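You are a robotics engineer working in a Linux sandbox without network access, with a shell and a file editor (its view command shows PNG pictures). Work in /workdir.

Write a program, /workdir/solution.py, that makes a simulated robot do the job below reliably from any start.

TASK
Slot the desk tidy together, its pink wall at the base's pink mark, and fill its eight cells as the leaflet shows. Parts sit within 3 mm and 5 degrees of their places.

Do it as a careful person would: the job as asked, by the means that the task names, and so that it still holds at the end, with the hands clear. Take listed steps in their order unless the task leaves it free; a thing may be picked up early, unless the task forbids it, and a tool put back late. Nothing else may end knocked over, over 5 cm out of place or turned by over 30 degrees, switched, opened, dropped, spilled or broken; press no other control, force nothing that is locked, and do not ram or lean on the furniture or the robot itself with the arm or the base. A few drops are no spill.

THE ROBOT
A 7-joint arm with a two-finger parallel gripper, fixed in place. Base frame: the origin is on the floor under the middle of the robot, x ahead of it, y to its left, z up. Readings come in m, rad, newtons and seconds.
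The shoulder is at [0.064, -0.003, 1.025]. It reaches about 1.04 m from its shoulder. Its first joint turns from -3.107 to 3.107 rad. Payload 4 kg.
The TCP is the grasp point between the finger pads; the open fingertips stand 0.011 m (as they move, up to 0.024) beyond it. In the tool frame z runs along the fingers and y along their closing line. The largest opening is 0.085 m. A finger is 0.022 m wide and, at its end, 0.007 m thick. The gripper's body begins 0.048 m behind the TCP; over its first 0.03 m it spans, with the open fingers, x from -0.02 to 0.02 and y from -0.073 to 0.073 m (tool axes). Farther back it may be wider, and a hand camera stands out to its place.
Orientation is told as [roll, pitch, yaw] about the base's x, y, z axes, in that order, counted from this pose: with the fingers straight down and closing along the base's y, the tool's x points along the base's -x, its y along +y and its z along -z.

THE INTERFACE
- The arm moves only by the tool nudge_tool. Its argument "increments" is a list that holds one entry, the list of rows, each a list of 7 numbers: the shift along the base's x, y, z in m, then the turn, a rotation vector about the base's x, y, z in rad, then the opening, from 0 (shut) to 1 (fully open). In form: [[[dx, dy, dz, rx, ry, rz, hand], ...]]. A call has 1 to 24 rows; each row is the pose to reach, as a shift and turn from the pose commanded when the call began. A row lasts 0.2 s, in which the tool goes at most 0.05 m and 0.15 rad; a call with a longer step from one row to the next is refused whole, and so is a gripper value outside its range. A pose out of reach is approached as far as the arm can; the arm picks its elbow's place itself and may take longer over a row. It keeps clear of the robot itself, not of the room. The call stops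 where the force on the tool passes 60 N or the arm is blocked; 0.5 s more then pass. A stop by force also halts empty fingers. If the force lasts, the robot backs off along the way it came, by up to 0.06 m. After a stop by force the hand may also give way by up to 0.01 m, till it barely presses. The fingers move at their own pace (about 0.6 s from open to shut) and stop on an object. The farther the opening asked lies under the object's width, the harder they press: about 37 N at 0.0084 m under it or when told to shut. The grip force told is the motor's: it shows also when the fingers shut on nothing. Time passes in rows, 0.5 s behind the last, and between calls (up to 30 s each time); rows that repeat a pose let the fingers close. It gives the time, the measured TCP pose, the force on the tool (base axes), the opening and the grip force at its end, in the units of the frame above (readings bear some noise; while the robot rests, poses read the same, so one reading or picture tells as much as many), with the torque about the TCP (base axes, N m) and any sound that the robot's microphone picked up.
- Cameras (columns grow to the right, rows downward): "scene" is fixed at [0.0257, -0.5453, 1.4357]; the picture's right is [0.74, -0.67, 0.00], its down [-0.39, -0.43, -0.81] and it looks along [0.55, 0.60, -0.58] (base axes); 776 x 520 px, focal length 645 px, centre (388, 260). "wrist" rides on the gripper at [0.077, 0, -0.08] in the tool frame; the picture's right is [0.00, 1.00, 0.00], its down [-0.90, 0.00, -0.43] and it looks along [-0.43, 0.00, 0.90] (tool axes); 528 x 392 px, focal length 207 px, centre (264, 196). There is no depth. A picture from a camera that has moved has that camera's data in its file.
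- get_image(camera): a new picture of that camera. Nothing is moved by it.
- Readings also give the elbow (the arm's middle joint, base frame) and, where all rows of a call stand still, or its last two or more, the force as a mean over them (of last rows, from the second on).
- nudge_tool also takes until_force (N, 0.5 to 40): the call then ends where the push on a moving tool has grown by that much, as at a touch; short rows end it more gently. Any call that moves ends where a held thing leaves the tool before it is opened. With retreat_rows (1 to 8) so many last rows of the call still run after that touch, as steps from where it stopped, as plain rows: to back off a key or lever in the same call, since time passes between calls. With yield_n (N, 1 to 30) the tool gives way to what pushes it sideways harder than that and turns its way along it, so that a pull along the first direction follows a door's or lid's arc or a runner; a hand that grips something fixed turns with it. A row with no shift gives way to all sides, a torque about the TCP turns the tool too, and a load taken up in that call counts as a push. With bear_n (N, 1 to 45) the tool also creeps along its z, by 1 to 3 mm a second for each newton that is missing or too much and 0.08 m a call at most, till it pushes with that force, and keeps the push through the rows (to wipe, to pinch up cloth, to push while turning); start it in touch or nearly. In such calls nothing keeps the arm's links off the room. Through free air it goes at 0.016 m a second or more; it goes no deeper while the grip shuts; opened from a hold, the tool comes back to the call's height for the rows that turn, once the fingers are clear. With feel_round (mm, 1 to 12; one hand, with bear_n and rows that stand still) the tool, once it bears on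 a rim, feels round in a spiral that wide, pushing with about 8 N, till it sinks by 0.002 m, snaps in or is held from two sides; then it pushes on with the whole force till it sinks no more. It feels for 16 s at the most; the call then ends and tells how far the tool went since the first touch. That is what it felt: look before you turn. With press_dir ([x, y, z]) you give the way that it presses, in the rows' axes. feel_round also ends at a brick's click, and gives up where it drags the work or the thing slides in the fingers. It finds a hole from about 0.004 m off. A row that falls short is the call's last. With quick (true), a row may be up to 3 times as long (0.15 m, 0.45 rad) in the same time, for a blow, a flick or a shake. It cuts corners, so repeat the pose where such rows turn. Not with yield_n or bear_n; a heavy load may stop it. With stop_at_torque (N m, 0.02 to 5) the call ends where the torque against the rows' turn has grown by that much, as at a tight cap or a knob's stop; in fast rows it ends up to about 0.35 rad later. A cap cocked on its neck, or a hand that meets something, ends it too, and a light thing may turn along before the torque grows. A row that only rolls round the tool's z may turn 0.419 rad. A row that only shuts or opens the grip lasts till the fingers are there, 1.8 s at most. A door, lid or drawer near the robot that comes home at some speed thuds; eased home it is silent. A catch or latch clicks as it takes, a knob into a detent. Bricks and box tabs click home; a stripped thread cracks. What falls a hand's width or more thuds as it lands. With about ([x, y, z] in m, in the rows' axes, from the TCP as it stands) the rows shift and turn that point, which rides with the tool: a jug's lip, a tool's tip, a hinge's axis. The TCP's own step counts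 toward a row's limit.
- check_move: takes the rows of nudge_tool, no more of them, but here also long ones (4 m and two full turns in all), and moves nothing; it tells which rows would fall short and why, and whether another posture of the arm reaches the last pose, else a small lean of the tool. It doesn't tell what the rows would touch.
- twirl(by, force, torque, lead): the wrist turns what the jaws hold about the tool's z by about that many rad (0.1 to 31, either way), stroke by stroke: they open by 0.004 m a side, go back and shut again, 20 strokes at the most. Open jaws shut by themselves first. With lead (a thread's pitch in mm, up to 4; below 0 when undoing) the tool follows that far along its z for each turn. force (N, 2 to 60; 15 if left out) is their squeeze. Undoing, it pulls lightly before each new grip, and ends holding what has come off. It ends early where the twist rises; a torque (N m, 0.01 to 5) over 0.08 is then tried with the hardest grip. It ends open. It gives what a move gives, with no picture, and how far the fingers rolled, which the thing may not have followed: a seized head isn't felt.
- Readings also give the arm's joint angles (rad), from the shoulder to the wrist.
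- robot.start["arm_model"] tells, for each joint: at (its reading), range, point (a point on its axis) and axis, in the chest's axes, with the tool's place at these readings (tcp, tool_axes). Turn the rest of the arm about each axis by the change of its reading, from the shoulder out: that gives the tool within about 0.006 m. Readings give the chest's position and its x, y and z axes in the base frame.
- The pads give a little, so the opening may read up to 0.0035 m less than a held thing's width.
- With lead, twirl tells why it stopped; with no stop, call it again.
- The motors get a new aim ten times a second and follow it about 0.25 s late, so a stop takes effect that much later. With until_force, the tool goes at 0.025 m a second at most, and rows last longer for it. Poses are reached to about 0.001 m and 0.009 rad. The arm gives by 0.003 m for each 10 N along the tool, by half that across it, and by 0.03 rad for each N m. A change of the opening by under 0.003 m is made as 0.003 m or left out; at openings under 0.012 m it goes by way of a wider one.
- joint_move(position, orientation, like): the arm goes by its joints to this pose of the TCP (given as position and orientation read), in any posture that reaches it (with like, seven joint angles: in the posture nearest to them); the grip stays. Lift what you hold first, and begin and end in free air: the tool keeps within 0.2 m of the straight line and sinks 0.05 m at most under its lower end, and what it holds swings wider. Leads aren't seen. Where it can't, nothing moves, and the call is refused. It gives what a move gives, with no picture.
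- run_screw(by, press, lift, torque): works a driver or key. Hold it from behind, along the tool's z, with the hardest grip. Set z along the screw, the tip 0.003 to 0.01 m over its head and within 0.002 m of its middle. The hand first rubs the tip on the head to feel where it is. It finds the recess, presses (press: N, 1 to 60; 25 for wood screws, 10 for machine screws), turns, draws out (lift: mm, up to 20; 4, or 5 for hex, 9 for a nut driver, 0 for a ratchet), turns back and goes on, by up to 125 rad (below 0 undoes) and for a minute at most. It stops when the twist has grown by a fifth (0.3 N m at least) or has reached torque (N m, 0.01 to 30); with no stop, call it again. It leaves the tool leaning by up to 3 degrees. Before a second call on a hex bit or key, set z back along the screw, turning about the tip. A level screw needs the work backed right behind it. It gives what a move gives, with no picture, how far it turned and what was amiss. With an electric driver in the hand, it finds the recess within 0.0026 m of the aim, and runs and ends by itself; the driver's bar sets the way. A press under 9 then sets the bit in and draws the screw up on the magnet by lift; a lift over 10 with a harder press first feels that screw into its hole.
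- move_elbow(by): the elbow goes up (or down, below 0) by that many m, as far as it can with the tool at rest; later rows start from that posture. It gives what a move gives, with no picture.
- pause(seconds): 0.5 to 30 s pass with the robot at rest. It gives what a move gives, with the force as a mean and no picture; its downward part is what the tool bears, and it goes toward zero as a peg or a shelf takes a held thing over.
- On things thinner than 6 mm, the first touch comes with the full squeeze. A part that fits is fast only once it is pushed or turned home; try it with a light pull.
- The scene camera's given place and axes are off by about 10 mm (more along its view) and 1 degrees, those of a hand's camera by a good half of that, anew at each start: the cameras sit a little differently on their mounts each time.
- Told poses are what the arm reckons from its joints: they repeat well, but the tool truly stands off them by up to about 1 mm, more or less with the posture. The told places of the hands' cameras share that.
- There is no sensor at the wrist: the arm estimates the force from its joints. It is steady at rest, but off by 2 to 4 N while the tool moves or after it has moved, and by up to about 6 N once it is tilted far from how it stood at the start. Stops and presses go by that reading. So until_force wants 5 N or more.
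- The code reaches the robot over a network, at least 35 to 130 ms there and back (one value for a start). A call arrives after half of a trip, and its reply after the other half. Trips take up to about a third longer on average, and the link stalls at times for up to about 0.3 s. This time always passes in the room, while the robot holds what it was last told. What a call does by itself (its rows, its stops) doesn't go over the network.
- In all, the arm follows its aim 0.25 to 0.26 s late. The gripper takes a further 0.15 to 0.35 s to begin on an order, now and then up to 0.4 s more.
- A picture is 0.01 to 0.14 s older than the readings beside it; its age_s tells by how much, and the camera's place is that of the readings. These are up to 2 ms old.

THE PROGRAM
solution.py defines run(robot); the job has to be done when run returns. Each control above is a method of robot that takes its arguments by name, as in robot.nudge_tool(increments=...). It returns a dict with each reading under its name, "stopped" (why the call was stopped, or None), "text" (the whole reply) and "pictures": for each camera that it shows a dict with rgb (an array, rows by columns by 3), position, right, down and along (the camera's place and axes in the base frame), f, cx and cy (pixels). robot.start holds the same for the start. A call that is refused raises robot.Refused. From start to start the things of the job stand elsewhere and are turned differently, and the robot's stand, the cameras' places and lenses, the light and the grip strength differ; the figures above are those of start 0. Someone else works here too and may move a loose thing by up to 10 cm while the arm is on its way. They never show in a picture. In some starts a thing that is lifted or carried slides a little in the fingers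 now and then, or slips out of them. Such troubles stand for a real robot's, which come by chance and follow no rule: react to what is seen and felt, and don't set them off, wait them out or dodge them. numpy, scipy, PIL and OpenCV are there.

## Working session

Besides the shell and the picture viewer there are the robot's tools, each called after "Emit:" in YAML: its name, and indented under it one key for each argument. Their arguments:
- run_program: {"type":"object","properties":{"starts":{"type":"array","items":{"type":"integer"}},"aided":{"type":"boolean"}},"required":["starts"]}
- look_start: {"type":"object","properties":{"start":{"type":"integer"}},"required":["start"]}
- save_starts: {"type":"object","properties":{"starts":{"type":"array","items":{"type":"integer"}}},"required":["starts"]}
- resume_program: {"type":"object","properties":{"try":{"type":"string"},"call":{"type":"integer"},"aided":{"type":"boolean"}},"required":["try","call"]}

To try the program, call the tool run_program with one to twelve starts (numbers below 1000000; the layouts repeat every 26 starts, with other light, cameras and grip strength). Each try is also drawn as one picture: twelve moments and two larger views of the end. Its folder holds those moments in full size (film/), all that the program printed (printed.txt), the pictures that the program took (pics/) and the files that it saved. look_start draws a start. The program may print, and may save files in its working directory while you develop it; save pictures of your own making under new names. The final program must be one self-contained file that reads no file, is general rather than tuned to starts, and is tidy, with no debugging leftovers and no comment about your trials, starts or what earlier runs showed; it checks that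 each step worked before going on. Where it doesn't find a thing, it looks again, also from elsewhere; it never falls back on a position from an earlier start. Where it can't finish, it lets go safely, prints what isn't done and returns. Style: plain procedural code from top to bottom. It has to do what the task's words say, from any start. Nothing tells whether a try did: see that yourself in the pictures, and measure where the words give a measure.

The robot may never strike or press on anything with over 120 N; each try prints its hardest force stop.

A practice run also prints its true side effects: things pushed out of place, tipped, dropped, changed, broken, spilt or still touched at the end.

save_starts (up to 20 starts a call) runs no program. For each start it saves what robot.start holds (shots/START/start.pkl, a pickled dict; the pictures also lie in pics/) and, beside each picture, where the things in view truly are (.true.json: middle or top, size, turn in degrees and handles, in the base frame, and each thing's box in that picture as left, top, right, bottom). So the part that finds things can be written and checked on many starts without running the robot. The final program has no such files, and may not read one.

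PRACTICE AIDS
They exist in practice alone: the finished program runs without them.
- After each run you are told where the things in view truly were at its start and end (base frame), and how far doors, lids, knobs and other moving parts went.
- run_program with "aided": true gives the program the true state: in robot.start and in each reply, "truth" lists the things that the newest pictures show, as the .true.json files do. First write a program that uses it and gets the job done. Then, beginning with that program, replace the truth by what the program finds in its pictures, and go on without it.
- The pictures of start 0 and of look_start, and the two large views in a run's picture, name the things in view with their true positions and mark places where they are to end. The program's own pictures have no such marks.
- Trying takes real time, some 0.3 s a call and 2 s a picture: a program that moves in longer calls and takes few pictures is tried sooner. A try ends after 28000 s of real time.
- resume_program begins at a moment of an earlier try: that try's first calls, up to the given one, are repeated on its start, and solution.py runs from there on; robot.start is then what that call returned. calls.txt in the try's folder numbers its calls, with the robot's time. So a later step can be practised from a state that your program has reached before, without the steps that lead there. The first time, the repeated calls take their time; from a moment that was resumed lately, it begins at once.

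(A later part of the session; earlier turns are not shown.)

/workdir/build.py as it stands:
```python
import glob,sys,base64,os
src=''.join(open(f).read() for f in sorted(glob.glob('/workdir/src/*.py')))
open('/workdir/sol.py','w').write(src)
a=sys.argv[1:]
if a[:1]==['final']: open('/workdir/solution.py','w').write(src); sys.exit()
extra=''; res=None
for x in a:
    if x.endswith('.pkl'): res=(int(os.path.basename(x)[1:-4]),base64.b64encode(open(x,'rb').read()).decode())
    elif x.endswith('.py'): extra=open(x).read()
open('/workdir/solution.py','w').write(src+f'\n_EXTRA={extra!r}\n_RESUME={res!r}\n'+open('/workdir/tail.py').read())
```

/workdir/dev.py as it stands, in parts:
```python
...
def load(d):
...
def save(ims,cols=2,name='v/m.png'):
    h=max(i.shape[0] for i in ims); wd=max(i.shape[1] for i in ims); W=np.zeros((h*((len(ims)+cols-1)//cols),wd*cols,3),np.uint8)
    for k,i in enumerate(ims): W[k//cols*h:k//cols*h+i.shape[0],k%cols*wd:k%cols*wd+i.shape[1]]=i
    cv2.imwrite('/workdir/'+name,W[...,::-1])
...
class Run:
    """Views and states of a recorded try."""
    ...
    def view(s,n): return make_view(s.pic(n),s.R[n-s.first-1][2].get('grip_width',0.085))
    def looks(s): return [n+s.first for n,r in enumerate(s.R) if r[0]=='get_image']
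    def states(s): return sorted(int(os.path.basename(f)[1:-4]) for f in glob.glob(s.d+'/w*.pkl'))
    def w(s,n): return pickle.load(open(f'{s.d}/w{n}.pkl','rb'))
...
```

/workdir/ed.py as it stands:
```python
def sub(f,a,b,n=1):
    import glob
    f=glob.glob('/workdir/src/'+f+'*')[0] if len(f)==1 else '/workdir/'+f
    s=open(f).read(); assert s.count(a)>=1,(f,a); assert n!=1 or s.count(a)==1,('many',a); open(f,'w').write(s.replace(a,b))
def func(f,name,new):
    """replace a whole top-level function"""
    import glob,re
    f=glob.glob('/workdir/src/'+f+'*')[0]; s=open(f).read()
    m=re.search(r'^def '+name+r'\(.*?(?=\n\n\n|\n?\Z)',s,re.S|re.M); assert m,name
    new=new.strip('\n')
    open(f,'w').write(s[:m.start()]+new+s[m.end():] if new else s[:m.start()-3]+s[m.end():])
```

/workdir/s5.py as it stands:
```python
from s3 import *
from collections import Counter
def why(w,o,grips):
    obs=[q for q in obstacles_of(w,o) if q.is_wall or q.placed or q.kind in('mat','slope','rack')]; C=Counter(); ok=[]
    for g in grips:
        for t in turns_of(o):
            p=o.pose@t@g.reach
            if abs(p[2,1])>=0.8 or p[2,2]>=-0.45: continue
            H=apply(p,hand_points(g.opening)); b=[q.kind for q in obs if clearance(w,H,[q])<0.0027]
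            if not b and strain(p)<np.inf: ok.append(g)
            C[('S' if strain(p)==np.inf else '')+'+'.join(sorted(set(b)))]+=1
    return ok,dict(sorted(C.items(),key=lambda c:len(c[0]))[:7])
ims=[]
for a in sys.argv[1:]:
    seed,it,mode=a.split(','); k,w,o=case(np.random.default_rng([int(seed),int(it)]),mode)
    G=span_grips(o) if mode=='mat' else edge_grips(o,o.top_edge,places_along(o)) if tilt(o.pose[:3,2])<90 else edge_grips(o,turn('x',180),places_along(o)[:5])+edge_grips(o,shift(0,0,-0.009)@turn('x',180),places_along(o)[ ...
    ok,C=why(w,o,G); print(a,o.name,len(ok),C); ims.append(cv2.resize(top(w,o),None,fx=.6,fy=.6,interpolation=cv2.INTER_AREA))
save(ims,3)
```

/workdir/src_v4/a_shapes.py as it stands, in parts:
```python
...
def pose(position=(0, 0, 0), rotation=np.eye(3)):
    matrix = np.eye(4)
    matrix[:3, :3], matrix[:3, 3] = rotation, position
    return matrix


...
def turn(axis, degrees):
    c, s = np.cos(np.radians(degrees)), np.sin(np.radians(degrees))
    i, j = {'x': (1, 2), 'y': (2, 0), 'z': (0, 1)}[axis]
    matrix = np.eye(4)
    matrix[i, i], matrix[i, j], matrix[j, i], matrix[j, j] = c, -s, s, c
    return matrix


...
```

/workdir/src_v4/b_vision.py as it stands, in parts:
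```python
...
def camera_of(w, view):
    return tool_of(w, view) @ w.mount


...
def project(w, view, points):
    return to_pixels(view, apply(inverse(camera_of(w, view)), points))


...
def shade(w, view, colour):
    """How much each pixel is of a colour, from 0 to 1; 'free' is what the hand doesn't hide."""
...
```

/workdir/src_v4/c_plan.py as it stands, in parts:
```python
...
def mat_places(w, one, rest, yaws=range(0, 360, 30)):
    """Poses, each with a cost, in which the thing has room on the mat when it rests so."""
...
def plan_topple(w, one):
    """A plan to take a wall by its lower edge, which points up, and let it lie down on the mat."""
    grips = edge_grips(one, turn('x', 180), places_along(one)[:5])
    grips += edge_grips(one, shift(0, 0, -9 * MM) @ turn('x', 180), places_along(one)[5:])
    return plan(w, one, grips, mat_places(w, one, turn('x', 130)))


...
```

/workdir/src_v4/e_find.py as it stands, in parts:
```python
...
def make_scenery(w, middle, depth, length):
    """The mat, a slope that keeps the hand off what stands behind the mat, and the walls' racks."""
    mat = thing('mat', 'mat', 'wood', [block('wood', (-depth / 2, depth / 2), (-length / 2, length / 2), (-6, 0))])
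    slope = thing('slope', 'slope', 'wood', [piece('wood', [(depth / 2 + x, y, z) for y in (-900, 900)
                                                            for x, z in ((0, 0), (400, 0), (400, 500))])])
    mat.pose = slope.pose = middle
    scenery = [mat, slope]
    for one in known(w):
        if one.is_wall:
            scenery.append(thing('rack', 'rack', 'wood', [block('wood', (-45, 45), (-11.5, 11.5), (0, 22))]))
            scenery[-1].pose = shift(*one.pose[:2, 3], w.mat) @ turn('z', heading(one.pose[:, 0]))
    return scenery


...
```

```bash
cd /workdir && cat t8.py s3.py tail.py x_drop.py x_stop.py dev.py
```

```text
from dev import *
from t6 import layout
def world(k):
    T=layout(k); pk=T['long pink wall']['centre']; bx,by=pk[0]-0.025,pk[1]-0.285
    w=SimpleNamespace(table=0.74,mat=0.746,held=None,ignored=[],reserved=[]); w.base=make_base(); w.base.pose=shift(bx,by,0.761); w.base.placed=True
    P=make_parts(); w.things=[w.base]+P
    for o in P:
        if o.kind=='long': o.pose=shift(*T[f'long {o.colour} wall']['centre'][:2],0.755)@turn('z',90)
        elif o.kind=='cross': o.pose=shift(bx+0.075,by-0.135-0.05*int(o.name[-1]),0.746)
        else:
            t=[t for n,t in T.items() if n.split()[0]==o.colour and 'wall' not in n][0]
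            if t['tilt']>45:
                want=180 if t['centre'][0]<0.5 else -90
                a=want+(t['yaw']-want+45)%90-45
                o.pose=shift(*t['centre'])@turn('z',a)@turn('y',90)@shift(0,0,-o.top/2)
            else: o.pose=shift(*t['centre'])@turn('y',-t['tilt'])@turn('z',t['yaw'])@shift(0,0,-o.top/2)
    w.scenery=make_scenery(w,shift(bx,by,0.746),318,836)
    return w,P
def desc(w,o,way):
    s,G,e,seat=way.start,way.grip,way.goal,way.purpose=='seat'; g=G.tool; ob=known(w,o)+w.scenery
    a=clearance(w,apply(s@G.reach,hand_points(G.opening)),ob); b=clearance(w,apply(e@g,hand_points(slight_opening(o) if seat else G.opening)),ob)
    n=to_numbers(s@G.reach); m=to_numbers(e@g)
    return f"{o.name[:6] if o.kind!='cross' else 'X'}{'' if seat else '>'+('d' if way.purpose=='drag' else 's' if tilt(e[:3,2])<30 else 't' if tilt(e[:3,2])>120 else 'l')+'>'}[{g[0,3]*1000:.0f},{(o.top-g[2,3])*1000:.0f},L{tilt(-g[:3,2]):.0f} o{G.opening*1000:.0f} s{np.degrees(n[5]):.0f}/{np.degrees(m[5]):.0f} c{a*1000:.0f}/{b*1000:.1f}]"
def chain(w,o,show,its=12):
    line=[]
    for it in range(its):
        o.moves+=1; m,way=plan_next(w,o)
        if not way:
            if o.moves==1: continue
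            line.append('FAIL '+o.name); break
        seat=way.purpose=='seat'
        if not seat or show or line: line.append(desc(w,m,way)+('' if seat else str((way.goal[:2,3]-w.base.pose[:2,3]).round(2).tolist())))
        m.pose=way.goal
        if m.is_wall and way.purpose!='seat' and not standing(m):
            if 1:
                c=apply(m.pose,m.middle); z=0.771 if way.purpose=='move' and tilt(m.pose[:3,2])<120 else 0.749
                m.pose=shift(c[0],c[1],z)@turn('z',heading(m.pose[:,0]))@turn('x',90*np.sign(m.pose[2,1]))@pose(-m.middle)
        if seat: o.placed=True; break
    else: line.append('LOOP')
    return line
if __name__=='__main__':
  for k in map(int,sys.argv[1:]):
    w,P=world(k); t0=time.time(); line=[]
    n=[len(lookouts(w,w.base.pose[:,3],L)) for L in (CLOSE_LOOKS,ROUND_LOOKS,WIDE_LOOKS)]
    for o in P:
        line+=chain(w,o,k==0)
        o.pose=w.base.pose@o.seat
    print(k,round(time.time()-t0),n,' '.join(line),flush=True)
from r9 import *
def top(w,o,extra=[]):
    im=np.full((500,800,3),255,np.uint8); b=w.base.pose[:2,3]
    def px(P): return np.column_stack([400-(P[:,1]-b[1])*850,200-(P[:,0]-b[0])*850]).astype(np.int32)
    C=dict(wood=(200,160,110),white=(200,200,200),pink=(255,100,180),yellow=(230,210,0),teal=(0,160,160),green=(0,170,0),orange=(255,120,0),purple=(130,0,200),blue=(0,0,255),red=(255,0,0),black=(0,0,0))
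    cv2.polylines(im,[cv2.convexHull(px(apply(w.scenery[0].pose,w.scenery[0].corners)))],True,(0,0,0))
    for q in w.scenery[2:]+known(w):
        cv2.fillConvexPoly(im,cv2.convexHull(px(apply(q.pose,q.corners))),C[q.colour])
    cv2.polylines(im,[cv2.convexHull(px(apply(o.pose,o.corners)))],True,(255,0,0),2)
    cv2.circle(im,tuple(px(apply(o.pose@o.top_edge,np.zeros((1,3))))[0].tolist()),4,(255,0,0),-1)
    return im[:420]
if __name__=='__main__':
  ims=[]
  for a in sys.argv[1:]:
    seed,it,mode=a.split(','); k,w,o=case(np.random.default_rng([int(seed),int(it)]),mode); p0=o.pose
    line=chain(w,o,False,5); print(a,k,o.name,' '.join(line)); im=top(w,o); p1=o.pose; o.pose=p0; im=(im//2+top(w,o)//2); ims.append(im)
  save(ims,2)


# ======== development wrapper
import pickle as _pk, time as _tm, traceback as _tb, sys as _sys
np.set_printoptions(suppress=True, precision=1, linewidth=200)
_L = []; _W = [None]; _S = dict(n=0, truth={}, rec=[], depth=0)
def _log(*a):
    _L.append(f"{_S['n']:4d} " + ' ' * _S['depth'] + ' '.join(str(x) for x in a))
class _Rec:
    def __init__(s, robot): s._r = robot; s.start = robot.start; s.Refused = robot.Refused; _S['rec'].append(('start', {}, s._strip(robot.start)))
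    def _strip(s, r): return {k: ({c: {a: b for a, b in p.items() if a != 'rgb'} for c, p in v.items()} if k == 'pictures' else v) for k, v in r.items()}
    def __getattr__(s, name):
        def call(**kw):
            try: r = getattr(s._r, name)(**kw)
            except Exception as e:
                _log('REFUSED', name, e); _S['rec'].append((name, kw, str(e))); raise
            _S['n'] += 1; _S['rec'].append((name, kw, s._strip(r)))
            t = r.get('truth')
            if t: _S['truth'] = t['things'] if isinstance(t, dict) else t
            if r.get('stopped'): _log('STOP', r['stopped'][:150])
            for l in r.get('text', '').split('\n'):
                if l.split(':')[0] not in r and not l.startswith('joints allow') and name == 'nudge_tool' and not r.get('stopped'): _log('TEXT', l[:170])
            return r
        return call
def _true(one):
    if one is None or one.pose is None or not _S['truth']: return ''
    c = apply(one.pose, one.middle)
    T = [t for t in _S['truth'] if (('cross' in t['name']) if one.kind == 'cross' else one.colour in t['name'].split()[:2] and ('wall' in t['name']) == (one.kind == 'long'))]
    if not T: return 'notruth'
    t = min(T, key=lambda t: np.linalg.norm(c - t['centre']))
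    return f"err{(c - t['centre']) * 1000} tilt {tilt(one.pose[:3, 2]):.1f}/{t['tilt']} yaw {heading(one.pose[:, 0]):.1f}/{t['yaw']}"
def _six(m): v = untwist(m); return np.r_[v[:3] * 1000, np.degrees(v[3:])]
def _wrap(name, pre=None, post=None):
    if name not in globals(): return
    f = globals()[name]
    def g(*a, **k):
        keep = pre(*a, **k) if pre else None
        _S['depth'] += 1
        try: r = f(*a, **k)
        except Setback as e:
            if getattr(e, 'said', 0) == 0: _log('SETBACK', e); e.said = 1
            raise
        finally: _S['depth'] -= 1
        if post: post(r, keep, *a, **k)
        return r
    globals()[name] = g
def _save(w):
    r, w.robot = w.robot, None
    try: _pk.dump(w, open(f"w{_S['n']}.pkl", 'wb'))
    finally: w.robot = r
def _adv(w, one): _W[0] = w; _save(w); _log('== ADVANCE', one.name, 't', w.reply['clock'], 'cpu', round(_tm.process_time()))
def _drv(r, k, w, way, touch=None, **kw):
    e = _six(inverse(way[-1]) @ measured(w)); d = (measured(w)[:3, 3] - way[-1][:3, 3]) * 1000
    if touch or not r or np.abs(e[:3]).max() > 1.5 or np.abs(e[3:]).max() > 0.8:
        _log('drive', r, 'touch', touch, 'miss', d, e[3:], 'F', np.array(w.reply['contact_force']), 'w', w.reply['grip_width'], *(['J', np.array(w.reply['joint angles'])] if not r and not touch else []))
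def _pick(w, one, way):
    g = way.grip.tool
    _log('pick', one.name, 'at', way.start[:3, 3] * 1000, 'grip', g[:3, 3] * 1000, 'lean', round(tilt(-g[:3, 2])), 'spin', round(np.degrees(to_numbers(way.start @ way.grip.reach)[5])), 'open', way.grip.opening, 'seat' if way.purpose == 'seat' else (way.purpose, (way.goal[:3, 3] * 1000).round().tolist(), round(tilt(way.goal[:3, 2]))), 'handtilt', round(tilt(-(way.start @ way.grip.reach)[:3, 2])))
def _loc(r, k, w, *a, **kw):
    for o in k: _log('located', o.name, None if o.pose is None else apply(o.pose, o.middle) * 1000, _true(o))
def _mis(r, k, w, one):
    _log('misfit', one.name, round(r[0], 2), _six(inverse(r[1] @ pose(one.middle)) @ one.pose @ pose(one.middle)), _true(one))
_wrap('advance', _adv)
_wrap('drive', None, _drv)
_wrap('approach', _pick)
_wrap('press_home', lambda w, o: _log('PRESS', o.name))
_wrap('recover', lambda w: _log('RECOVER'))
_wrap('put_aside', lambda w: _log('ASIDE'))
_wrap('refind_tidy', lambda w, *a: w.base.pose, lambda r, k, w, *a: _log('refind', _six(inverse(k) @ w.base.pose)[[0, 1, 2, 5]]))
_wrap('survey', lambda w, one: _log('SURVEY', one.name))
_wrap('inspect_all', lambda w, p: (_save(w), _log('== INSPECT', len(p), 't', w.reply['clock'], 'cpu', round(_tm.process_time()))))
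_wrap('locate', lambda w, *a, **k: [o for o in w.things if o.pose is None], _loc)
for _n in ('search', 'hunt'): _wrap(_n, None, lambda r, k, w, v, one, *a, _n=_n: _log(_n, one.name, sorted([round(float(x[0]), 2) for x in r])[::-1][:8]))
for _n in ('slot_long_wall', 'slot_cross_wall', 'fill_cell'): _wrap(_n, None, lambda r, k, w, seat, *a, _n=_n: _log('insert' if r else 'NOT IN', round(height_over(w, w.base.pose @ seat) * 1000, 1)))
_wrap('calibrate', None, lambda r, k, w, v, *a: len(v) > 6 and _log('calibrate', len(v), round(r, 2), w.base.pose[:3, 3] * 1000, round(heading(w.base.pose[:, 0]), 2)))
_wrap('set_opening', None, lambda r, k, w, o, *a: (o == 0 or not r) and _log('grip', r, w.reply['grip_width'], w.reply['grasp_force']))
_wrap('refit_loose', lambda w, v, one: one.pose, lambda r, k, w, v, one: _log('loose', one.name, round(r, 2), _six(inverse(k) @ one.pose), _true(one)))
_wrap('refit_held', lambda w, *a: w.grip, lambda r, k, w, *a: _log('held', round(r, 2), _six(k @ inverse(w.grip)), _true(w.held)))
_wrap('refit_tidy', lambda w, *a: w.base.pose, lambda r, k, w, *a: _log('tidy', round(r, 2), _six(inverse(k) @ w.base.pose)[[0, 1, 2, 5]]))
_wrap('misfit', None, _mis)
_wrap('best_fit', None, lambda r, k, w, v, one, o, st, sl, *a: _sys._getframe(2).f_code.co_name == 'inspect' and _log('inspect', one.name, round(r, 2)))
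_wrap('coverage', None, lambda r, k, w, v, one, *a: _sys._getframe(2).f_code.co_name in ('<listcomp>', 'notice_moved') and r[1] > 300 and r[0] < 0.5 and _log('LOWCOVER', one.name, round(r[0], 2), round(r[1])))
exec(_EXTRA)
_run = run
def run(robot):
    try:
        if _RESUME:
            w = _pk.loads(__import__('base64').b64decode(_RESUME[1])); _S['n'] = _RESUME[0]; [vars(w).setdefault(k, []) for k in ('ignored', 'reserved')]; [vars(o).setdefault('presses', 0) for o in w.things]; w.robot = _Rec(robot); work(w); attempt(w, recover)
        else: _run(_Rec(robot))
    except BaseException:
        _log(_tb.format_exc()); print("CRASH", _L[-1][-200:] if "SystemExit" not in _L[-1] else "")
    finally:
        open('log.txt', 'w').write('\n'.join(_L) + '\n'); _pk.dump(_S['rec'], open('rec.pkl', 'wb'))
# practice only: lets go of each part once on its way, to exercise the recovery
KINDS=('long','cross'); LAST=9
_pick0=pick; _dropped=set(); _rng=[None]
def pick(w,one,way):
    _pick0(w,one,way)
    if _rng[0] is None: _rng[0]=np.random.default_rng(int(w.reply['clock']*1000))
    R=_rng[0]
    if one.kind in KINDS and one.name not in _dropped and R.random()<0.7:
        _dropped.add(one.name)
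        goal=way.goal@w.grip; up=upright_path(w,w.aim); down=upright_path(w,goal)[::-1]
        path=[p for a,b in zip(up,up[1:]) for p in between(a,b,0.02)]+[raised(w,p,load_of(w)) for p in between(up[-1],down[0],0.02)]
        k=R.integers(2,len(path)); drive(w,path[:k+1]); _log('LETGO',one.name,k,len(path))
        set_opening(w,way.grip.width+0.012); set_opening(w,0,0.0001); check_grip(w)
def work(w):
    while not w.held:
        one=next_part(w)
        if not one or one is w.base or one.moves>=MOST_MOVES or (LAST<17 and one is w.things[LAST]): return
        attempt(w,advance,one)
# practice only: stops once the current part is in
def work(w):
    one=next_part(w); one.moves=min(one.moves,3)
    while not w.held and not one.placed and one.moves<14: attempt(w,advance,one)
import pickle,glob,time,sys,os
import numpy as np,cv2
np.set_printoptions(suppress=True,precision=2,linewidth=190)
SRC=''.join(open(f).read() for f in sorted(glob.glob('/workdir/src/*.py')))
open('/workdir/sol.py','w').write(SRC)
from sol import *
def truths(t): return t['things'] if isinstance(t,dict) else t
def load(d):
    L=pickle.load(open(d+'/log.pkl','rb'))
    V=[make_view(p,r['grip_width']) for c,p,r,t in L if c=='wrist']
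    off=np.mean([v.told[:3,3]-l[2]['position'] for v,l in zip(V,[l for l in L if l[0]=='wrist'])],0)
    w=SimpleNamespace(offset=off,mount=MOUNT.copy(),balance=np.ones(3))
    T={}
    for l in L:
        for t in truths(l[3]): T[t['name']+(str(round(t['centre'][1],2)) if 'cross' in t['name'] else '')]=t
    return w,V,T
def draw(w,view,group,others=[],sc=2,span=2):
    im=np.clip(shade(w,view,'rgb'),0,255).astype(np.uint8); im=cv2.resize(im,None,fx=sc,fy=sc,interpolation=cv2.INTER_CUBIC)
    fr=cv2.resize(shade(w,view,'free'),None,fx=sc,fy=sc); im[(fr>0.2)&(fr<0.8)]=(255,255,0)
    for g in group:
        P,px,n,c=outline(w,view,[g],[o for o in group+others if o is not g])
        if not len(P): continue
        o,s=find_edges(w,view,px,n,c,span)
        for q,oo,ss in zip(px,o,s):
            cv2.circle(im,tuple(np.round((q+.5)*sc-.5).astype(int).tolist()),1 if sc>2 else 0,(0,255,255) if ss>0.35 and abs(oo)<1 else (255,0,0),-1)
    return im
def save(ims,cols=2,name='v/m.png'):
    h=max(i.shape[0] for i in ims); wd=max(i.shape[1] for i in ims); W=np.zeros((h*((len(ims)+cols-1)//cols),wd*cols,3),np.uint8)
    for k,i in enumerate(ims): W[k//cols*h:k//cols*h+i.shape[0],k%cols*wd:k%cols*wd+i.shape[1]]=i
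    cv2.imwrite('/workdir/'+name,W[...,::-1])
kit=make_items
def true_scene(T,P):
    S=[]; b=make_base(); b.pose=P; S.append(b)
    for c,h in (('pink',40),('yellow',52),('teal',64)):
        t=T[f'long {c} wall']; o=make_long_wall(c,h); o.pose=shift(*t['centre'][:2],0.755)@turn('z',90); S.append(o)
    for k,(n,t) in enumerate([(n,t) for n,t in T.items() if 'cross' in n]):
        o=make_cross_wall(k); o.pose=shift(*t['centre'][:2],0.746); S.append(o)
    for o in kit():
        t=[t for n,t in T.items() if n.split()[0]==o.colour and 'wall' not in n][0]; o.true=t
        if t['foot_top_z'][1]-t['foot_top_z'][0]<0.05:
            o.lying=True; o.pose=shift(*t['centre'])@turn('z',(t['yaw']+180 if o.kind=='box' else 180+(t['yaw']%180-90)))@turn('y',90)@shift(0,0,-o.top/2)
        else: o.lying=False; o.pose=shift(*t['centre'])@turn('z',t['yaw'])@shift(0,0,-o.top/2)
        S.append(o)
    return S

def crop(w,v,o,oth,sc=5,half=45):
    c=project(w,v,apply(o.pose,o.middle)).astype(int); im=draw(w,v,[o],oth,sc=sc); im=np.pad(im,((half*sc,)*2,(half*sc,)*2,(0,0)))
    c=np.clip(c,0,[527,391]); return im[c[1]*sc:(c[1]+2*half)*sc,c[0]*sc:(c[0]+2*half)*sc]

def rec_of(d):
    d=glob.glob(f'/workdir/runs/{d:03d}_*')[0] if isinstance(d,int) else d
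    R=pickle.load(open(d+'/rec.pkl','rb')); return d,[r for r in R if not isinstance(r[2],str)]
class Run:
    """Views and states of a recorded try."""
    def __init__(s,d,first=0):
        s.d,s.R=rec_of(d); s.first=first
    def pic(s,n,cam='wrist'):
        p=dict(s.R[n-s.first][2]['pictures'][cam]); F=sorted(glob.glob(f'{s.d}/pics/*_{cam}.png'),key=lambda f:int(os.path.basename(f).split('_')[0])); K=[k for k in s.looks() if cam in s.R[k-s.first][2]['pictures']]
        p['rgb']=cv2.imread(F[len(F)-len(K)+K.index(n)])[...,::-1].copy(); return p
    def view(s,n): return make_view(s.pic(n),s.R[n-s.first-1][2].get('grip_width',0.085))
    def looks(s): return [n+s.first for n,r in enumerate(s.R) if r[0]=='get_image']
    def states(s): return sorted(int(os.path.basename(f)[1:-4]) for f in glob.glob(s.d+'/w*.pkl'))
    def w(s,n): return pickle.load(open(f'{s.d}/w{n}.pkl','rb'))
class Halt(Exception): pass
class Replay:
    Refused=KeyError
    def __init__(s,run,n=0): s.run=run; s.n=n; s.start=run.R[n-run.first][2]
    def __getattr__(s,name):
        def call(**kw):
            s.n+=1
            if s.n-s.run.first>=len(s.run.R): raise Halt('end of record')
            nm,_,r=s.run.R[s.n-s.run.first]
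            if nm!=name: raise Halt(f'diverged at {s.n}: {name} for {nm}')
            r=dict(r)
            if name=='get_image': r['pictures']={kw['camera']:s.run.pic(s.n,kw['camera'])}
            return r
        return call
def byname(w,n): return [o for o in w.things if o.name.startswith(n)][0]
def wire(w,v,things,sc=3,im=None,col=(0,255,0)):
    im=cv2.resize(np.clip(v.rgb*w.balance*1.2,0,255).astype(np.uint8),None,fx=sc,fy=sc,interpolation=cv2.INTER_CUBIC) if im is None else im
    for o in things:
        for p in o.pieces:
            for q in project(w,v,apply(o.pose,p.corners)): cv2.circle(im,tuple(np.round((q+.5)*sc-.5).astype(int).tolist()),2,col,-1)
    return im
def cut(im,c,sc,hw,hh=None):
    hh=hh or hw; im=np.pad(im,((hh*sc,)*2,(hw*sc,)*2,(0,0))); c=np.clip(np.array(c).astype(int),0,[527,391]); return im[c[1]*sc:(c[1]+2*hh)*sc,c[0]*sc:(c[0]+2*hw)*sc]
import sol
def replay(r,n,hook=None,fn=None):
    """Re-runs a recorded try from a saved state; hook(name,call,w,args,result) after each refit."""
    w=r.w(n); w.robot=Replay(r,n); old={}
    def wrap(name):
        f=old[name]=getattr(sol,name)
        def g(w,*a,**k):
            res=f(w,*a,**k)
            if hook: hook(name,w.robot.n,w,a,res)
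            return res
        setattr(sol,name,g)
    for name in ('refit_held','refit_tidy','refit_loose','misfit'): wrap(name)
    try: (fn or sol.work)(w)
    except Halt as e: pass
    finally:
        for k,f in old.items(): setattr(sol,k,f)
    return w
```

```bash
cd /workdir && python - <<'E'
import json,glob
for k in (0,1,2,3):
    for f in glob.glob(f'shots/{k}/**/*scene*.true.json',recursive=True):
        t=json.load(open(f))
        t=t if isinstance(t,list) else t.get('things',t)
        for x in t:
            n=x.get('name','')
            if any(s in n for s in ('leaf','mat','card','stand','base','sheet')): print(k,x)
E
ls shots/0 shots/0/* | head -20
```

```text
shots/0/start.pkl

shots/0:
pics
start.pkl

shots/0/pics:
000_scene.json
000_scene.png
000_scene.true.json
000_wrist.json
000_wrist.png
000_wrist.true.json
```

View /workdir/start0/pics/000_scene.png

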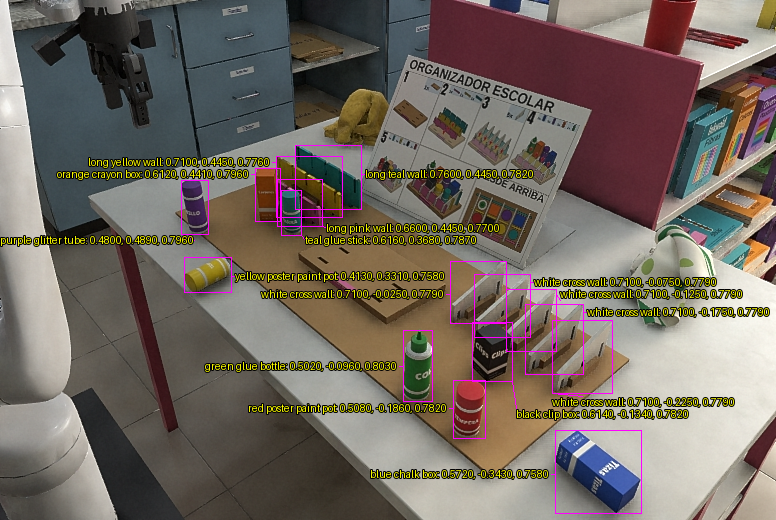

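```bash
cd /workdir && cat leaf.py | head -30; python - <<'E'
import json,numpy as np
from scipy.optimize import least_squares
c=json.load(open('start0/pics/000_scene.json')); print(c)
c=c.get('camera',c)
P=np.array(c['position']); R=np.column_stack([c['right'],c['down'],c['along']]); f=c['f']
def ray(u,v): return R@np.array([(u-c['cx'])/f,(v-c['cy'])/f,1])
def on(u,v,z): r=ray(u,v); return P+r*(z-P[2])/r[2]
print('foot',on(366,208,0.74),on(528,272,0.74))
print('mat',on(629,364,0.746),on(496,483,0.746),on(177,213,0.746))
a=on(528,272,0.74); r=ray(591,109); print('top', P+r*(a[1]-P[1])/r[1])
E
python - <<'E'
import cv2,numpy as np
ims=[cv2.resize(cv2.imread(f'/workdir/shots/{k}/pics/000_scene.png'),None,fx=0.5,fy=0.5,interpolation=cv2.INTER_AREA) for k in (1,2,3,5,6,8,9,10,12,13,14,15)]
cv2.imwrite('/workdir/v/m.png',np.vstack([np.hstack(ims[i:i+4]) for i in (0,4,8)]))
E
```

```text
import json,pickle,numpy as np,cv2
tiles=[]
for s in range(26):
    d=pickle.load(open(f'shots/{s}/start.pkl','rb'))
    print(s,d['position'],d['joint angles'])
    P=d['pictures']['scene']
    T=json.load(open(f'shots/{s}/pics/000_scene.true.json'))['things']
    pk=[t for t in T if 'pink wall' in t['name']][0]['centre']
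    o=np.array([pk[0]+0.14,pk[1]-0.285,0.74])
    a=np.radians(55)
    u,v=np.meshgrid(np.linspace(0.05,-0.25,250),np.linspace(0.2,-0.02,184))
    X=o+u[...,None]*np.array([0,1,0])+v[...,None]*np.array([np.cos(a),0,np.sin(a)])
    D=X-P['position']; z=D@P['along']
    mx=(P['cx']+P['f']*(D@P['right'])/z).astype('f'); my=(P['cy']+P['f']*(D@P['down'])/z).astype('f')
    tiles.append(cv2.remap(P['rgb'],mx,my,cv2.INTER_CUBIC))
while len(tiles)%6: tiles.append(tiles[0]*0)
W=np.vstack([np.hstack(tiles[i:i+6]) for i in range(0,len(tiles),6)])
cv2.imwrite('v/a.png',W[...,::-1])
{'position': [0.0257, -0.5453, 1.4357], 'right': [0.739, -0.6737, 0.0], 'down': [-0.3936, -0.4318, -0.8116], 'along': [0.5468, 0.5997, -0.5843], 'f': 645.1, 'cx': 388.0, 'cy': 260.0, 'age_s': 0.018}
foot [0.76758443 0.33623539 0.74      ] [ 0.8379998  -0.02826856  0.74      ]
mat [ 0.75810754 -0.27680195  0.746     ] [ 0.45191742 -0.27603618  0.746     ] [0.4640286  0.57298562 0.746     ]
top [ 0.94756476 -0.02826856  1.0185746 ]
```

View /workdir/v/m.png

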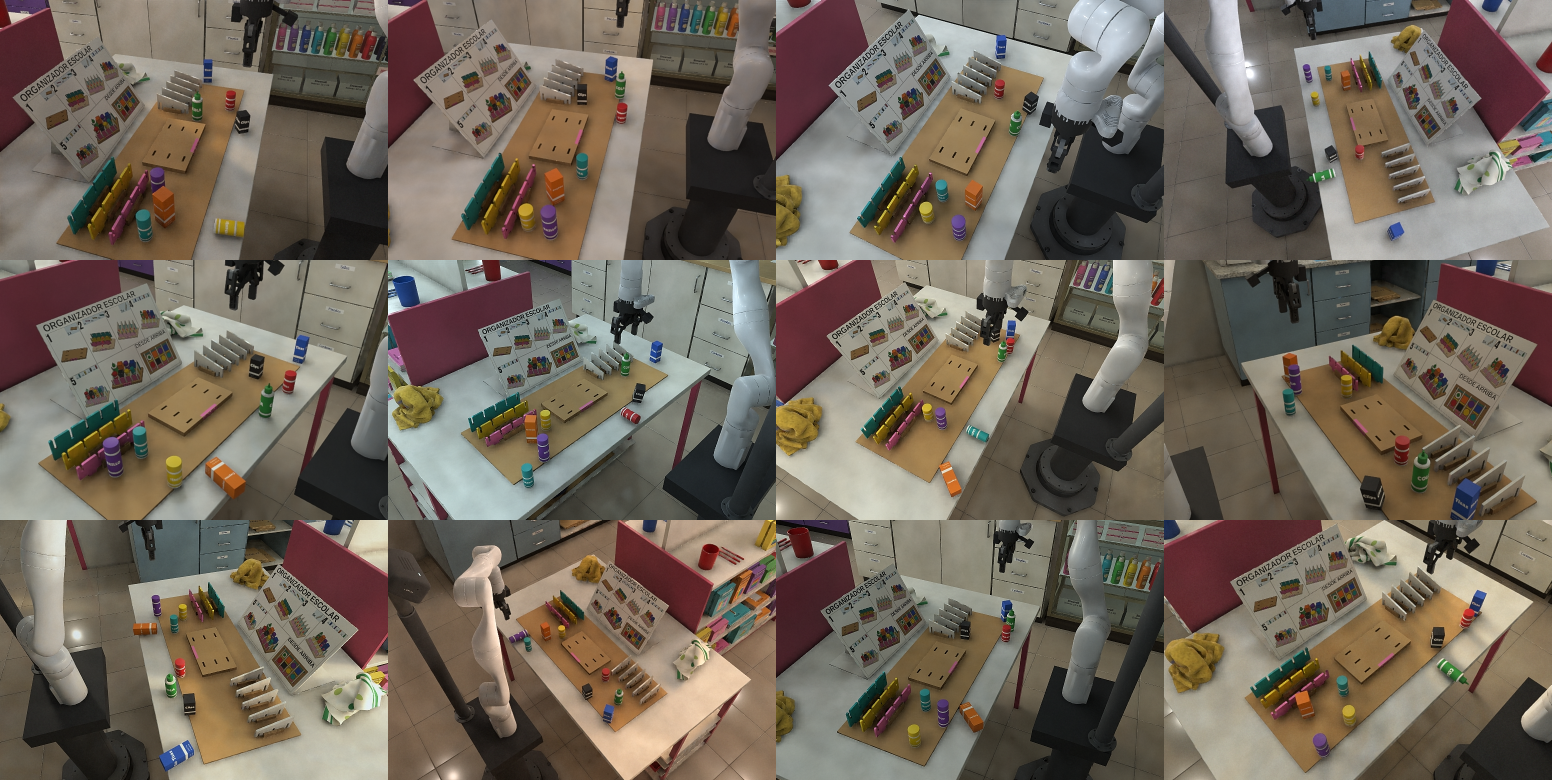

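```bash
cd /workdir && cat > u1.py <<'E'
from dev import *
ims=[]
for d in sorted(glob.glob('runs/026_*')):
    r=Run(d); n0=r.states()[0]; w=r.w(n0); L=[n for n in r.looks() if n<n0]
    b=w.base.pose[:2,3]
    u,v=np.meshgrid(np.linspace(0.6,-0.6,600),np.linspace(0.42,0.05,185))
    X=np.dstack([b[0]+v,b[1]+u,np.full(u.shape,w.table)])
    best=np.full(u.shape,-1.);out=np.zeros(u.shape+(3,),np.uint8)
    for n in [L[0]]+L[-6:]:
        vw=r.view(n); px=project(w,vw,X).astype('f'); cam=camera_of(w,vw)[:3,3]
        wt=cv2.remap(shade(w,vw,'free'),px,None,cv2.INTER_LINEAR)/np.linalg.norm(X-cam,axis=2)
        im=cv2.remap(vw.rgb,px,None,cv2.INTER_LINEAR); m=wt>best; out[m]=im[m]; best=np.maximum(best,wt)
    for x in (0.159,0.209,0.259): out[int((0.42-x)/0.002),::6]=(255,0,0)
    for y in (-0.25,0.25): out[::6,int((0.6-y)/0.002)]=(255,0,0)
    ims.append(out)
save(ims,2)
E
python u1.py
```

```text
(no output)
```

View /workdir/v/m.png

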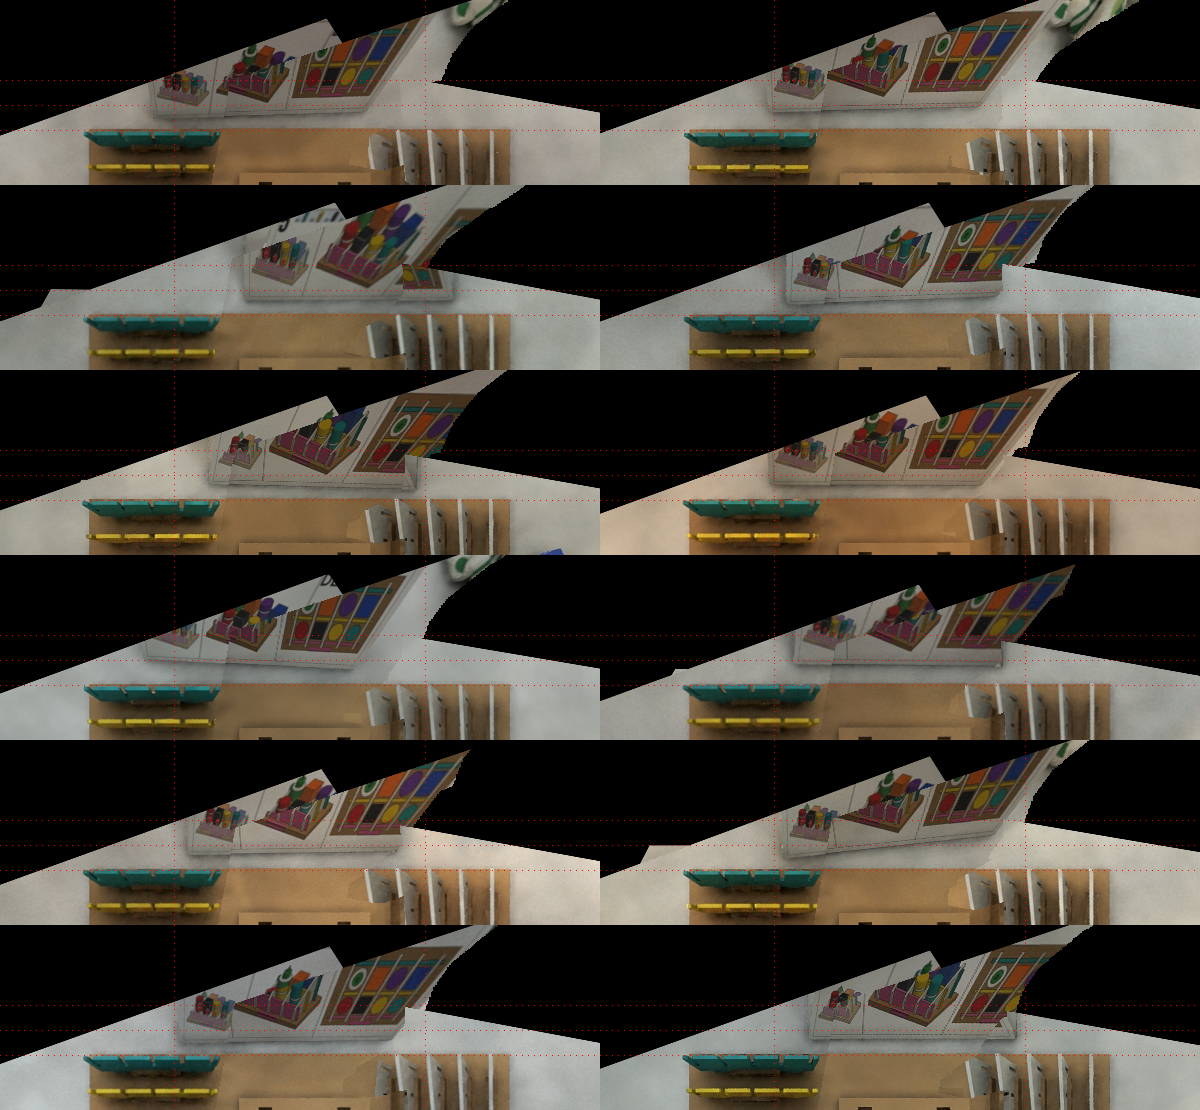

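```bash
cd /workdir && python - <<'E'
import cv2,numpy as np
im=cv2.imread('shots/0/pics/000_scene.png')[40:300,340:620]
cv2.imwrite('v/m.png',cv2.resize(im,None,fx=3,fy=3,interpolation=cv2.INTER_CUBIC))
E
```

```text
(no output)
```

View /workdir/v/m.png

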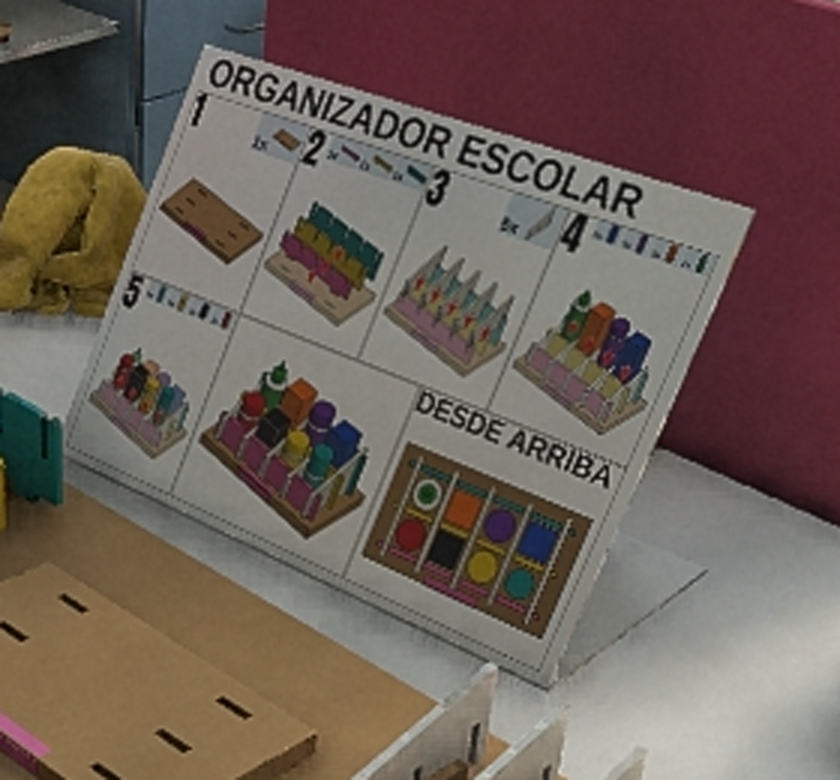

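```bash
cd /workdir && python - <<'E'
import json,numpy as np,cv2
c=json.load(open('start0/pics/000_scene.json'))
P=np.array(c['position']); R=np.column_stack([c['right'],c['down'],c['along']]); f=c['f']
px=np.array([(58,452),(548,686),(755,210),(205,46)])/3+(340,40)
ob=np.array([(0,0,0),(0.42,0,0),(0.42,0.297,0),(0,0.297,0)])
ok,r,t=cv2.solvePnP(ob,px,np.array([[f,0,388],[0,f,260],[0,0,1]]),None,flags=cv2.SOLVEPNP_IPPE)
X=P+(ob@cv2.Rodrigues(r)[0].T+t.T)@R.T; print(X); d=X[3]-X[0]; print(np.degrees(np.arcsin(d[2]/0.297)))
E
```

```text
[[ 0.79987024  0.39595856  0.74472773]
 [ 0.82821456 -0.02305941  0.74843334]
 [ 0.98106196 -0.01045843  1.00277885]
 [ 0.95271764  0.40855954  0.99907324]]
58.912769966066264
```

```bash
cd /workdir && python - <<'E'
from ed import *
sub('c',"mat_places(w, one, turn('x', 130))","mat_places(w, one, turn('x', 142))")
sub('e',"for x, z in ((0, 0), (400, 0), (400, 500))])])","for x, z in ((15, 0), (400, 0), (400, 640))])])")
E
(timeout 550 python r9.py 2 36 mat rack gap > o1.txt 2>&1 &) ; sleep 5; timeout 545 python r9.py 1 36 mat rack gap > o2.txt 2>&1; sleep 10; grep -c . o1.txt o2.txt; grep -h "FAIL\|LOOP\|Error" o1.txt; echo; grep -h "FAIL\|LOOP\|Error" o2.txt
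```

```text
o1.txt:28
o2.txt:32
3 mat 24 [0.64 0.16] teal wall 90 [0.13 0.12] 4s teal w>d> FAIL
9 mat 24 [0.64 0.16] cross wall 2 90 [ 0.1  -0.13] 2s FAIL
20 gap 7 [0.64 0.11] teal wall 38 [0.16 0.28] 5s teal w>d> FAIL

9 mat 6 [0.54 0.16] cross wall 3 90 [ 0.1  -0.13] 2s FAIL
21 mat 15 [0.58 0.16] cross wall 4 90 [ 0.1  -0.15] 2s FAIL
24 mat 0 [0.64 0.16] teal wall 90 [0.11 0.08] 2s FAIL
```

```bash
cd /workdir && cat o1.txt | cut -c1-170; python s5.py 2,3,mat 2,9,mat 2,20,gap 1,9,mat 1,21,mat 1,24,mat
```

```text
0 mat 21 [0.64 0.06] teal wall 90 [0.13 0.03] 3s yellow>s> teal w>l> teal w>s> teal w
1 rack 7 [0.64 0.11] cross wall 5 90 [ 0.06 -0.36] 0s X>s> X
2 gap 12 [0.58 0.06] cross wall 4 141 [ 0.07 -0.32] 4s X>t> X>l> X>s> X
3 mat 24 [0.64 0.16] teal wall 90 [0.13 0.12] 4s teal w>d> FAIL
4 rack 21 [0.64 0.06] cross wall 2 90 [ 0.08 -0.2 ] 3s black >s> X>l> X>s> X
5 gap 20 [0.54 0.01] cross wall 4 141 [ 0.07 -0.35] 3s X>t> X>l> X>s> X
6 mat 5 [0.54 0.01] cross wall 5 90 [ 0.13 -0.14] 1s X>l> X>s> X
7 rack 16 [0.58 0.11] pink wall 90 [0.03 0.29] 9s yellow>s> pink w>l> yellow>s> pink w>s> pink w
8 gap 12 [0.58 0.06] yellow wall 152 [0.04 0.29] 6s yellow>t> yellow>l> yellow>s> yellow
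9 mat 24 [0.64 0.16] cross wall 2 90 [ 0.1  -0.13] 2s FAIL
10 rack 20 [0.54 0.01] cross wall 4 90 [ 0.08 -0.33] 7s X>s> X>l> X>s> X
11 gap 13 [0.58 0.11] yellow wall 137 [0.04 0.28] 4s yellow>t> yellow>l> yellow>s> yellow
13 rack 21 [0.64 0.06] cross wall 4 90 [ 0.07 -0.3 ] 1s X>l> X>s> X
14 gap 22 [0.54 0.06] pink wall 145 [0.04 0.29] 3s pink w>t> pink w>l> pink w>s> pink w
16 rack 0 [0.64 0.16] teal wall 90 [0.06 0.29] 7s orange>s> teal s>s> teal w>l> teal w>s> teal w
17 gap 1 [0.64 0.06] cross wall 3 146 [ 0.06 -0.31] 2s X>t> X>l> X>s> X
19 rack 24 [0.64 0.16] cross wall 2 90 [ 0.07 -0.22] 1s X>l> X>s> X
20 gap 7 [0.64 0.11] teal wall 38 [0.16 0.28] 5s teal w>d> FAIL
22 rack 10 [0.64 0.06] yellow wall 90 [0.07 0.27] 0s yellow>s> yellow
23 gap 18 [0.54 0.11] cross wall 1 37 [ 0.09 -0.15] 0s X>s> X
24 mat 13 [0.58 0.11] cross wall 1 90 [ 0.14 -0.14] 1s X>l> X>s> X
25 rack 19 [0.64 0.06] cross wall 3 90 [ 0.09 -0.27] 1s X>l> X>s> X
26 gap 10 [0.64 0.06] cross wall 1 35 [ 0.08 -0.2 ] 0s X>s> X
28 rack 6 [0.54 0.16] teal wall 90 [0.08 0.28] 3s purple>s> teal w>s> teal w
29 gap 2 [0.58 0.11] yellow wall 138 [0.09 0.28] 23s yellow>t> red po>s> orange>s> yellow>s> yellow>l> purple>s> yellow>s> yellow
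30 mat 6 [0.54 0.16] cross wall 2 90 [-0.03 -0.18] 1s X>l> X>s> X
31 rack 1 [0.64 0.06] yellow wall 90 [0.07 0.28] 2s teal s>s> yellow>s> yellow
32 gap 14 [0.58 0.06] yellow wall 140 [0.06 0.28] 6s yellow>t> yellow>l> teal s>s> yellow>s> yellow
2,3,mat teal wall 0 {'S': 12, 'Smat': 20, 'Sslope': 44, 'Smat+slope': 92, 'base+cross+long+mat+rack+slope': 152, 'Sbase+cross+long+mat+rack+slope': 184}
2,9,mat cross wall 2 0 {'S': 3, 'mat': 2, 'rack': 2, 'Smat': 2, 'Srack': 3, 'slope': 3, 'Smat+rack': 2}
2,20,gap teal wall 0 {'S': 28, 'slope': 6, 'Sslope': 190}
1,9,mat cross wall 3 0 {'S': 4, 'rack': 2, 'Smat': 4, 'Srack': 2, 'slope': 4, 'Smat+rack': 2, 'Smat+slope': 8}
1,21,mat cross wall 4 0 {'S': 2, 'rack': 2, 'Smat': 4, 'Srack': 4, 'slope': 2, 'Smat+rack': 2, 'rack+slope': 2}
1,24,mat teal wall 0 {'S': 8, 'mat': 8, 'base': 24, 'Smat': 8, 'Sbase': 24, 'base+mat': 48, 'Sbase+mat': 48}
```

View /workdir/v/m.png

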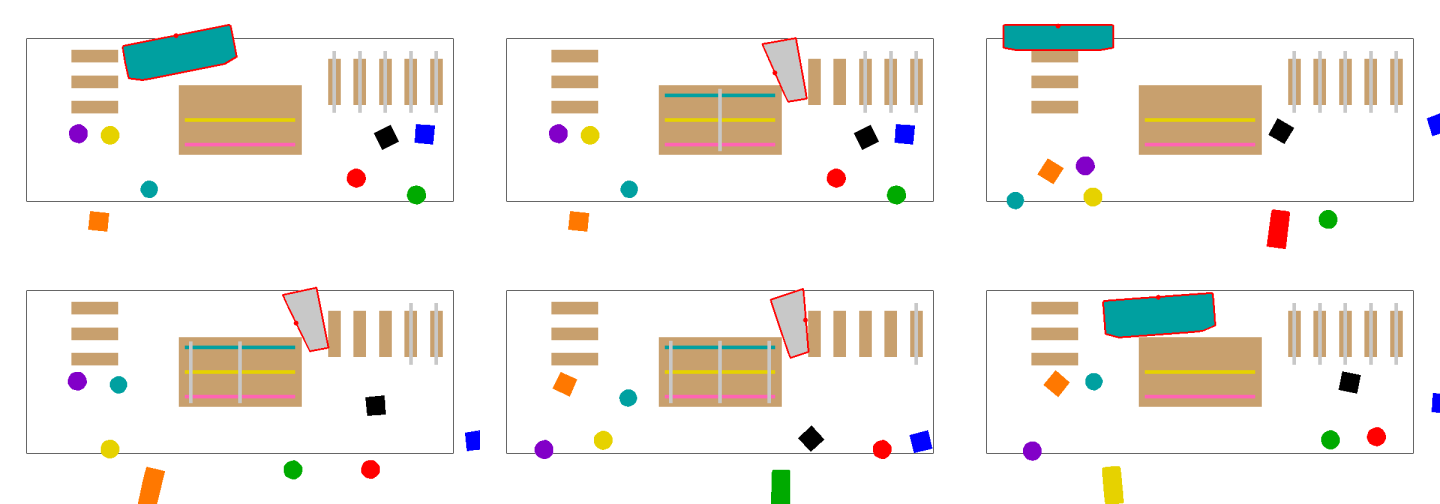

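```bash
cd /workdir && ls runs/026_start216/w*.pkl | head -20 | xargs -n1 basename | tr '\n' ' '; grep -n "ADVANCE\|misfit\|SETBACK\|insert\|NOT IN" runs/026_start216/log.txt | sed -n 18,40p; python build.py x_stop.py runs/026_start216/w186.pkl
```

```text
w117.pkl w140.pkl w163.pkl w186.pkl w202.pkl w212.pkl w228.pkl w239.pkl w25.pkl w255.pkl w265.pkl w274.pkl w284.pkl w295.pkl w312.pkl w322.pkl w339.pkl w361.pkl w383.pkl w397.pkl 138: 134  insert 17.2
140: 140  misfit cross wall 2 3.44 [-0.2 -0.  17.2 -0.  -0.1 -0.2] 
142: 140  misfit cross wall 2 0.1 [ 0.  -0.3  0.  -0.3 -0.1 -0.1] 
143: 140 == ADVANCE cross wall 3 t 261.8 cpu 38
160: 157  insert 17.1
162: 163  misfit cross wall 3 3.43 [-0.6  0.1 17.1 -0.3  0.  -0.1] 
164: 163  misfit cross wall 3 0.14 [-0.1 -0.3  0.5 -0.2 -0.  -0.1] 
165: 163 == ADVANCE cross wall 4 t 297.8 cpu 39
182: 180  insert 18.3
184: 186  misfit cross wall 4 3.67 [-1.   0.1 18.3  0.1  0.1 -0.1] 
186: 186  misfit cross wall 4 3.22 [ 1.  -0.2 16.   0.6  2.4  0.2] 
187: 186 == ADVANCE cross wall 4 t 334.1 cpu 41
195: 195   SETBACK the tidy is not where it was
206: 202 == ADVANCE cross wall 4 t 369.9 cpu 44
211: 212  misfit cross wall 4 132.19 [-118.4 -378.5  -10.5   -1.4   -4.9  -90.9] 
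212: 212 == ADVANCE cross wall 4 t 384.7 cpu 47
220: 222   SETBACK the tidy is not where it was
231: 228 == ADVANCE cross wall 4 t 423.2 cpu 49
237: 239  misfit cross wall 4 129.19 [ -70.3 -381.1   -9.1   -2.4   -6.   -89.4] 
238: 239 == ADVANCE cross wall 4 t 438.3 cpu 54
246: 249   SETBACK the tidy is not where it was
257: 255 == ADVANCE cross wall 4 t 478.0 cpu 56
262: 265  misfit cross wall 4 144.31 [-111.6 -418.2  -12.3   -5.3   10.   -90.3] 
```

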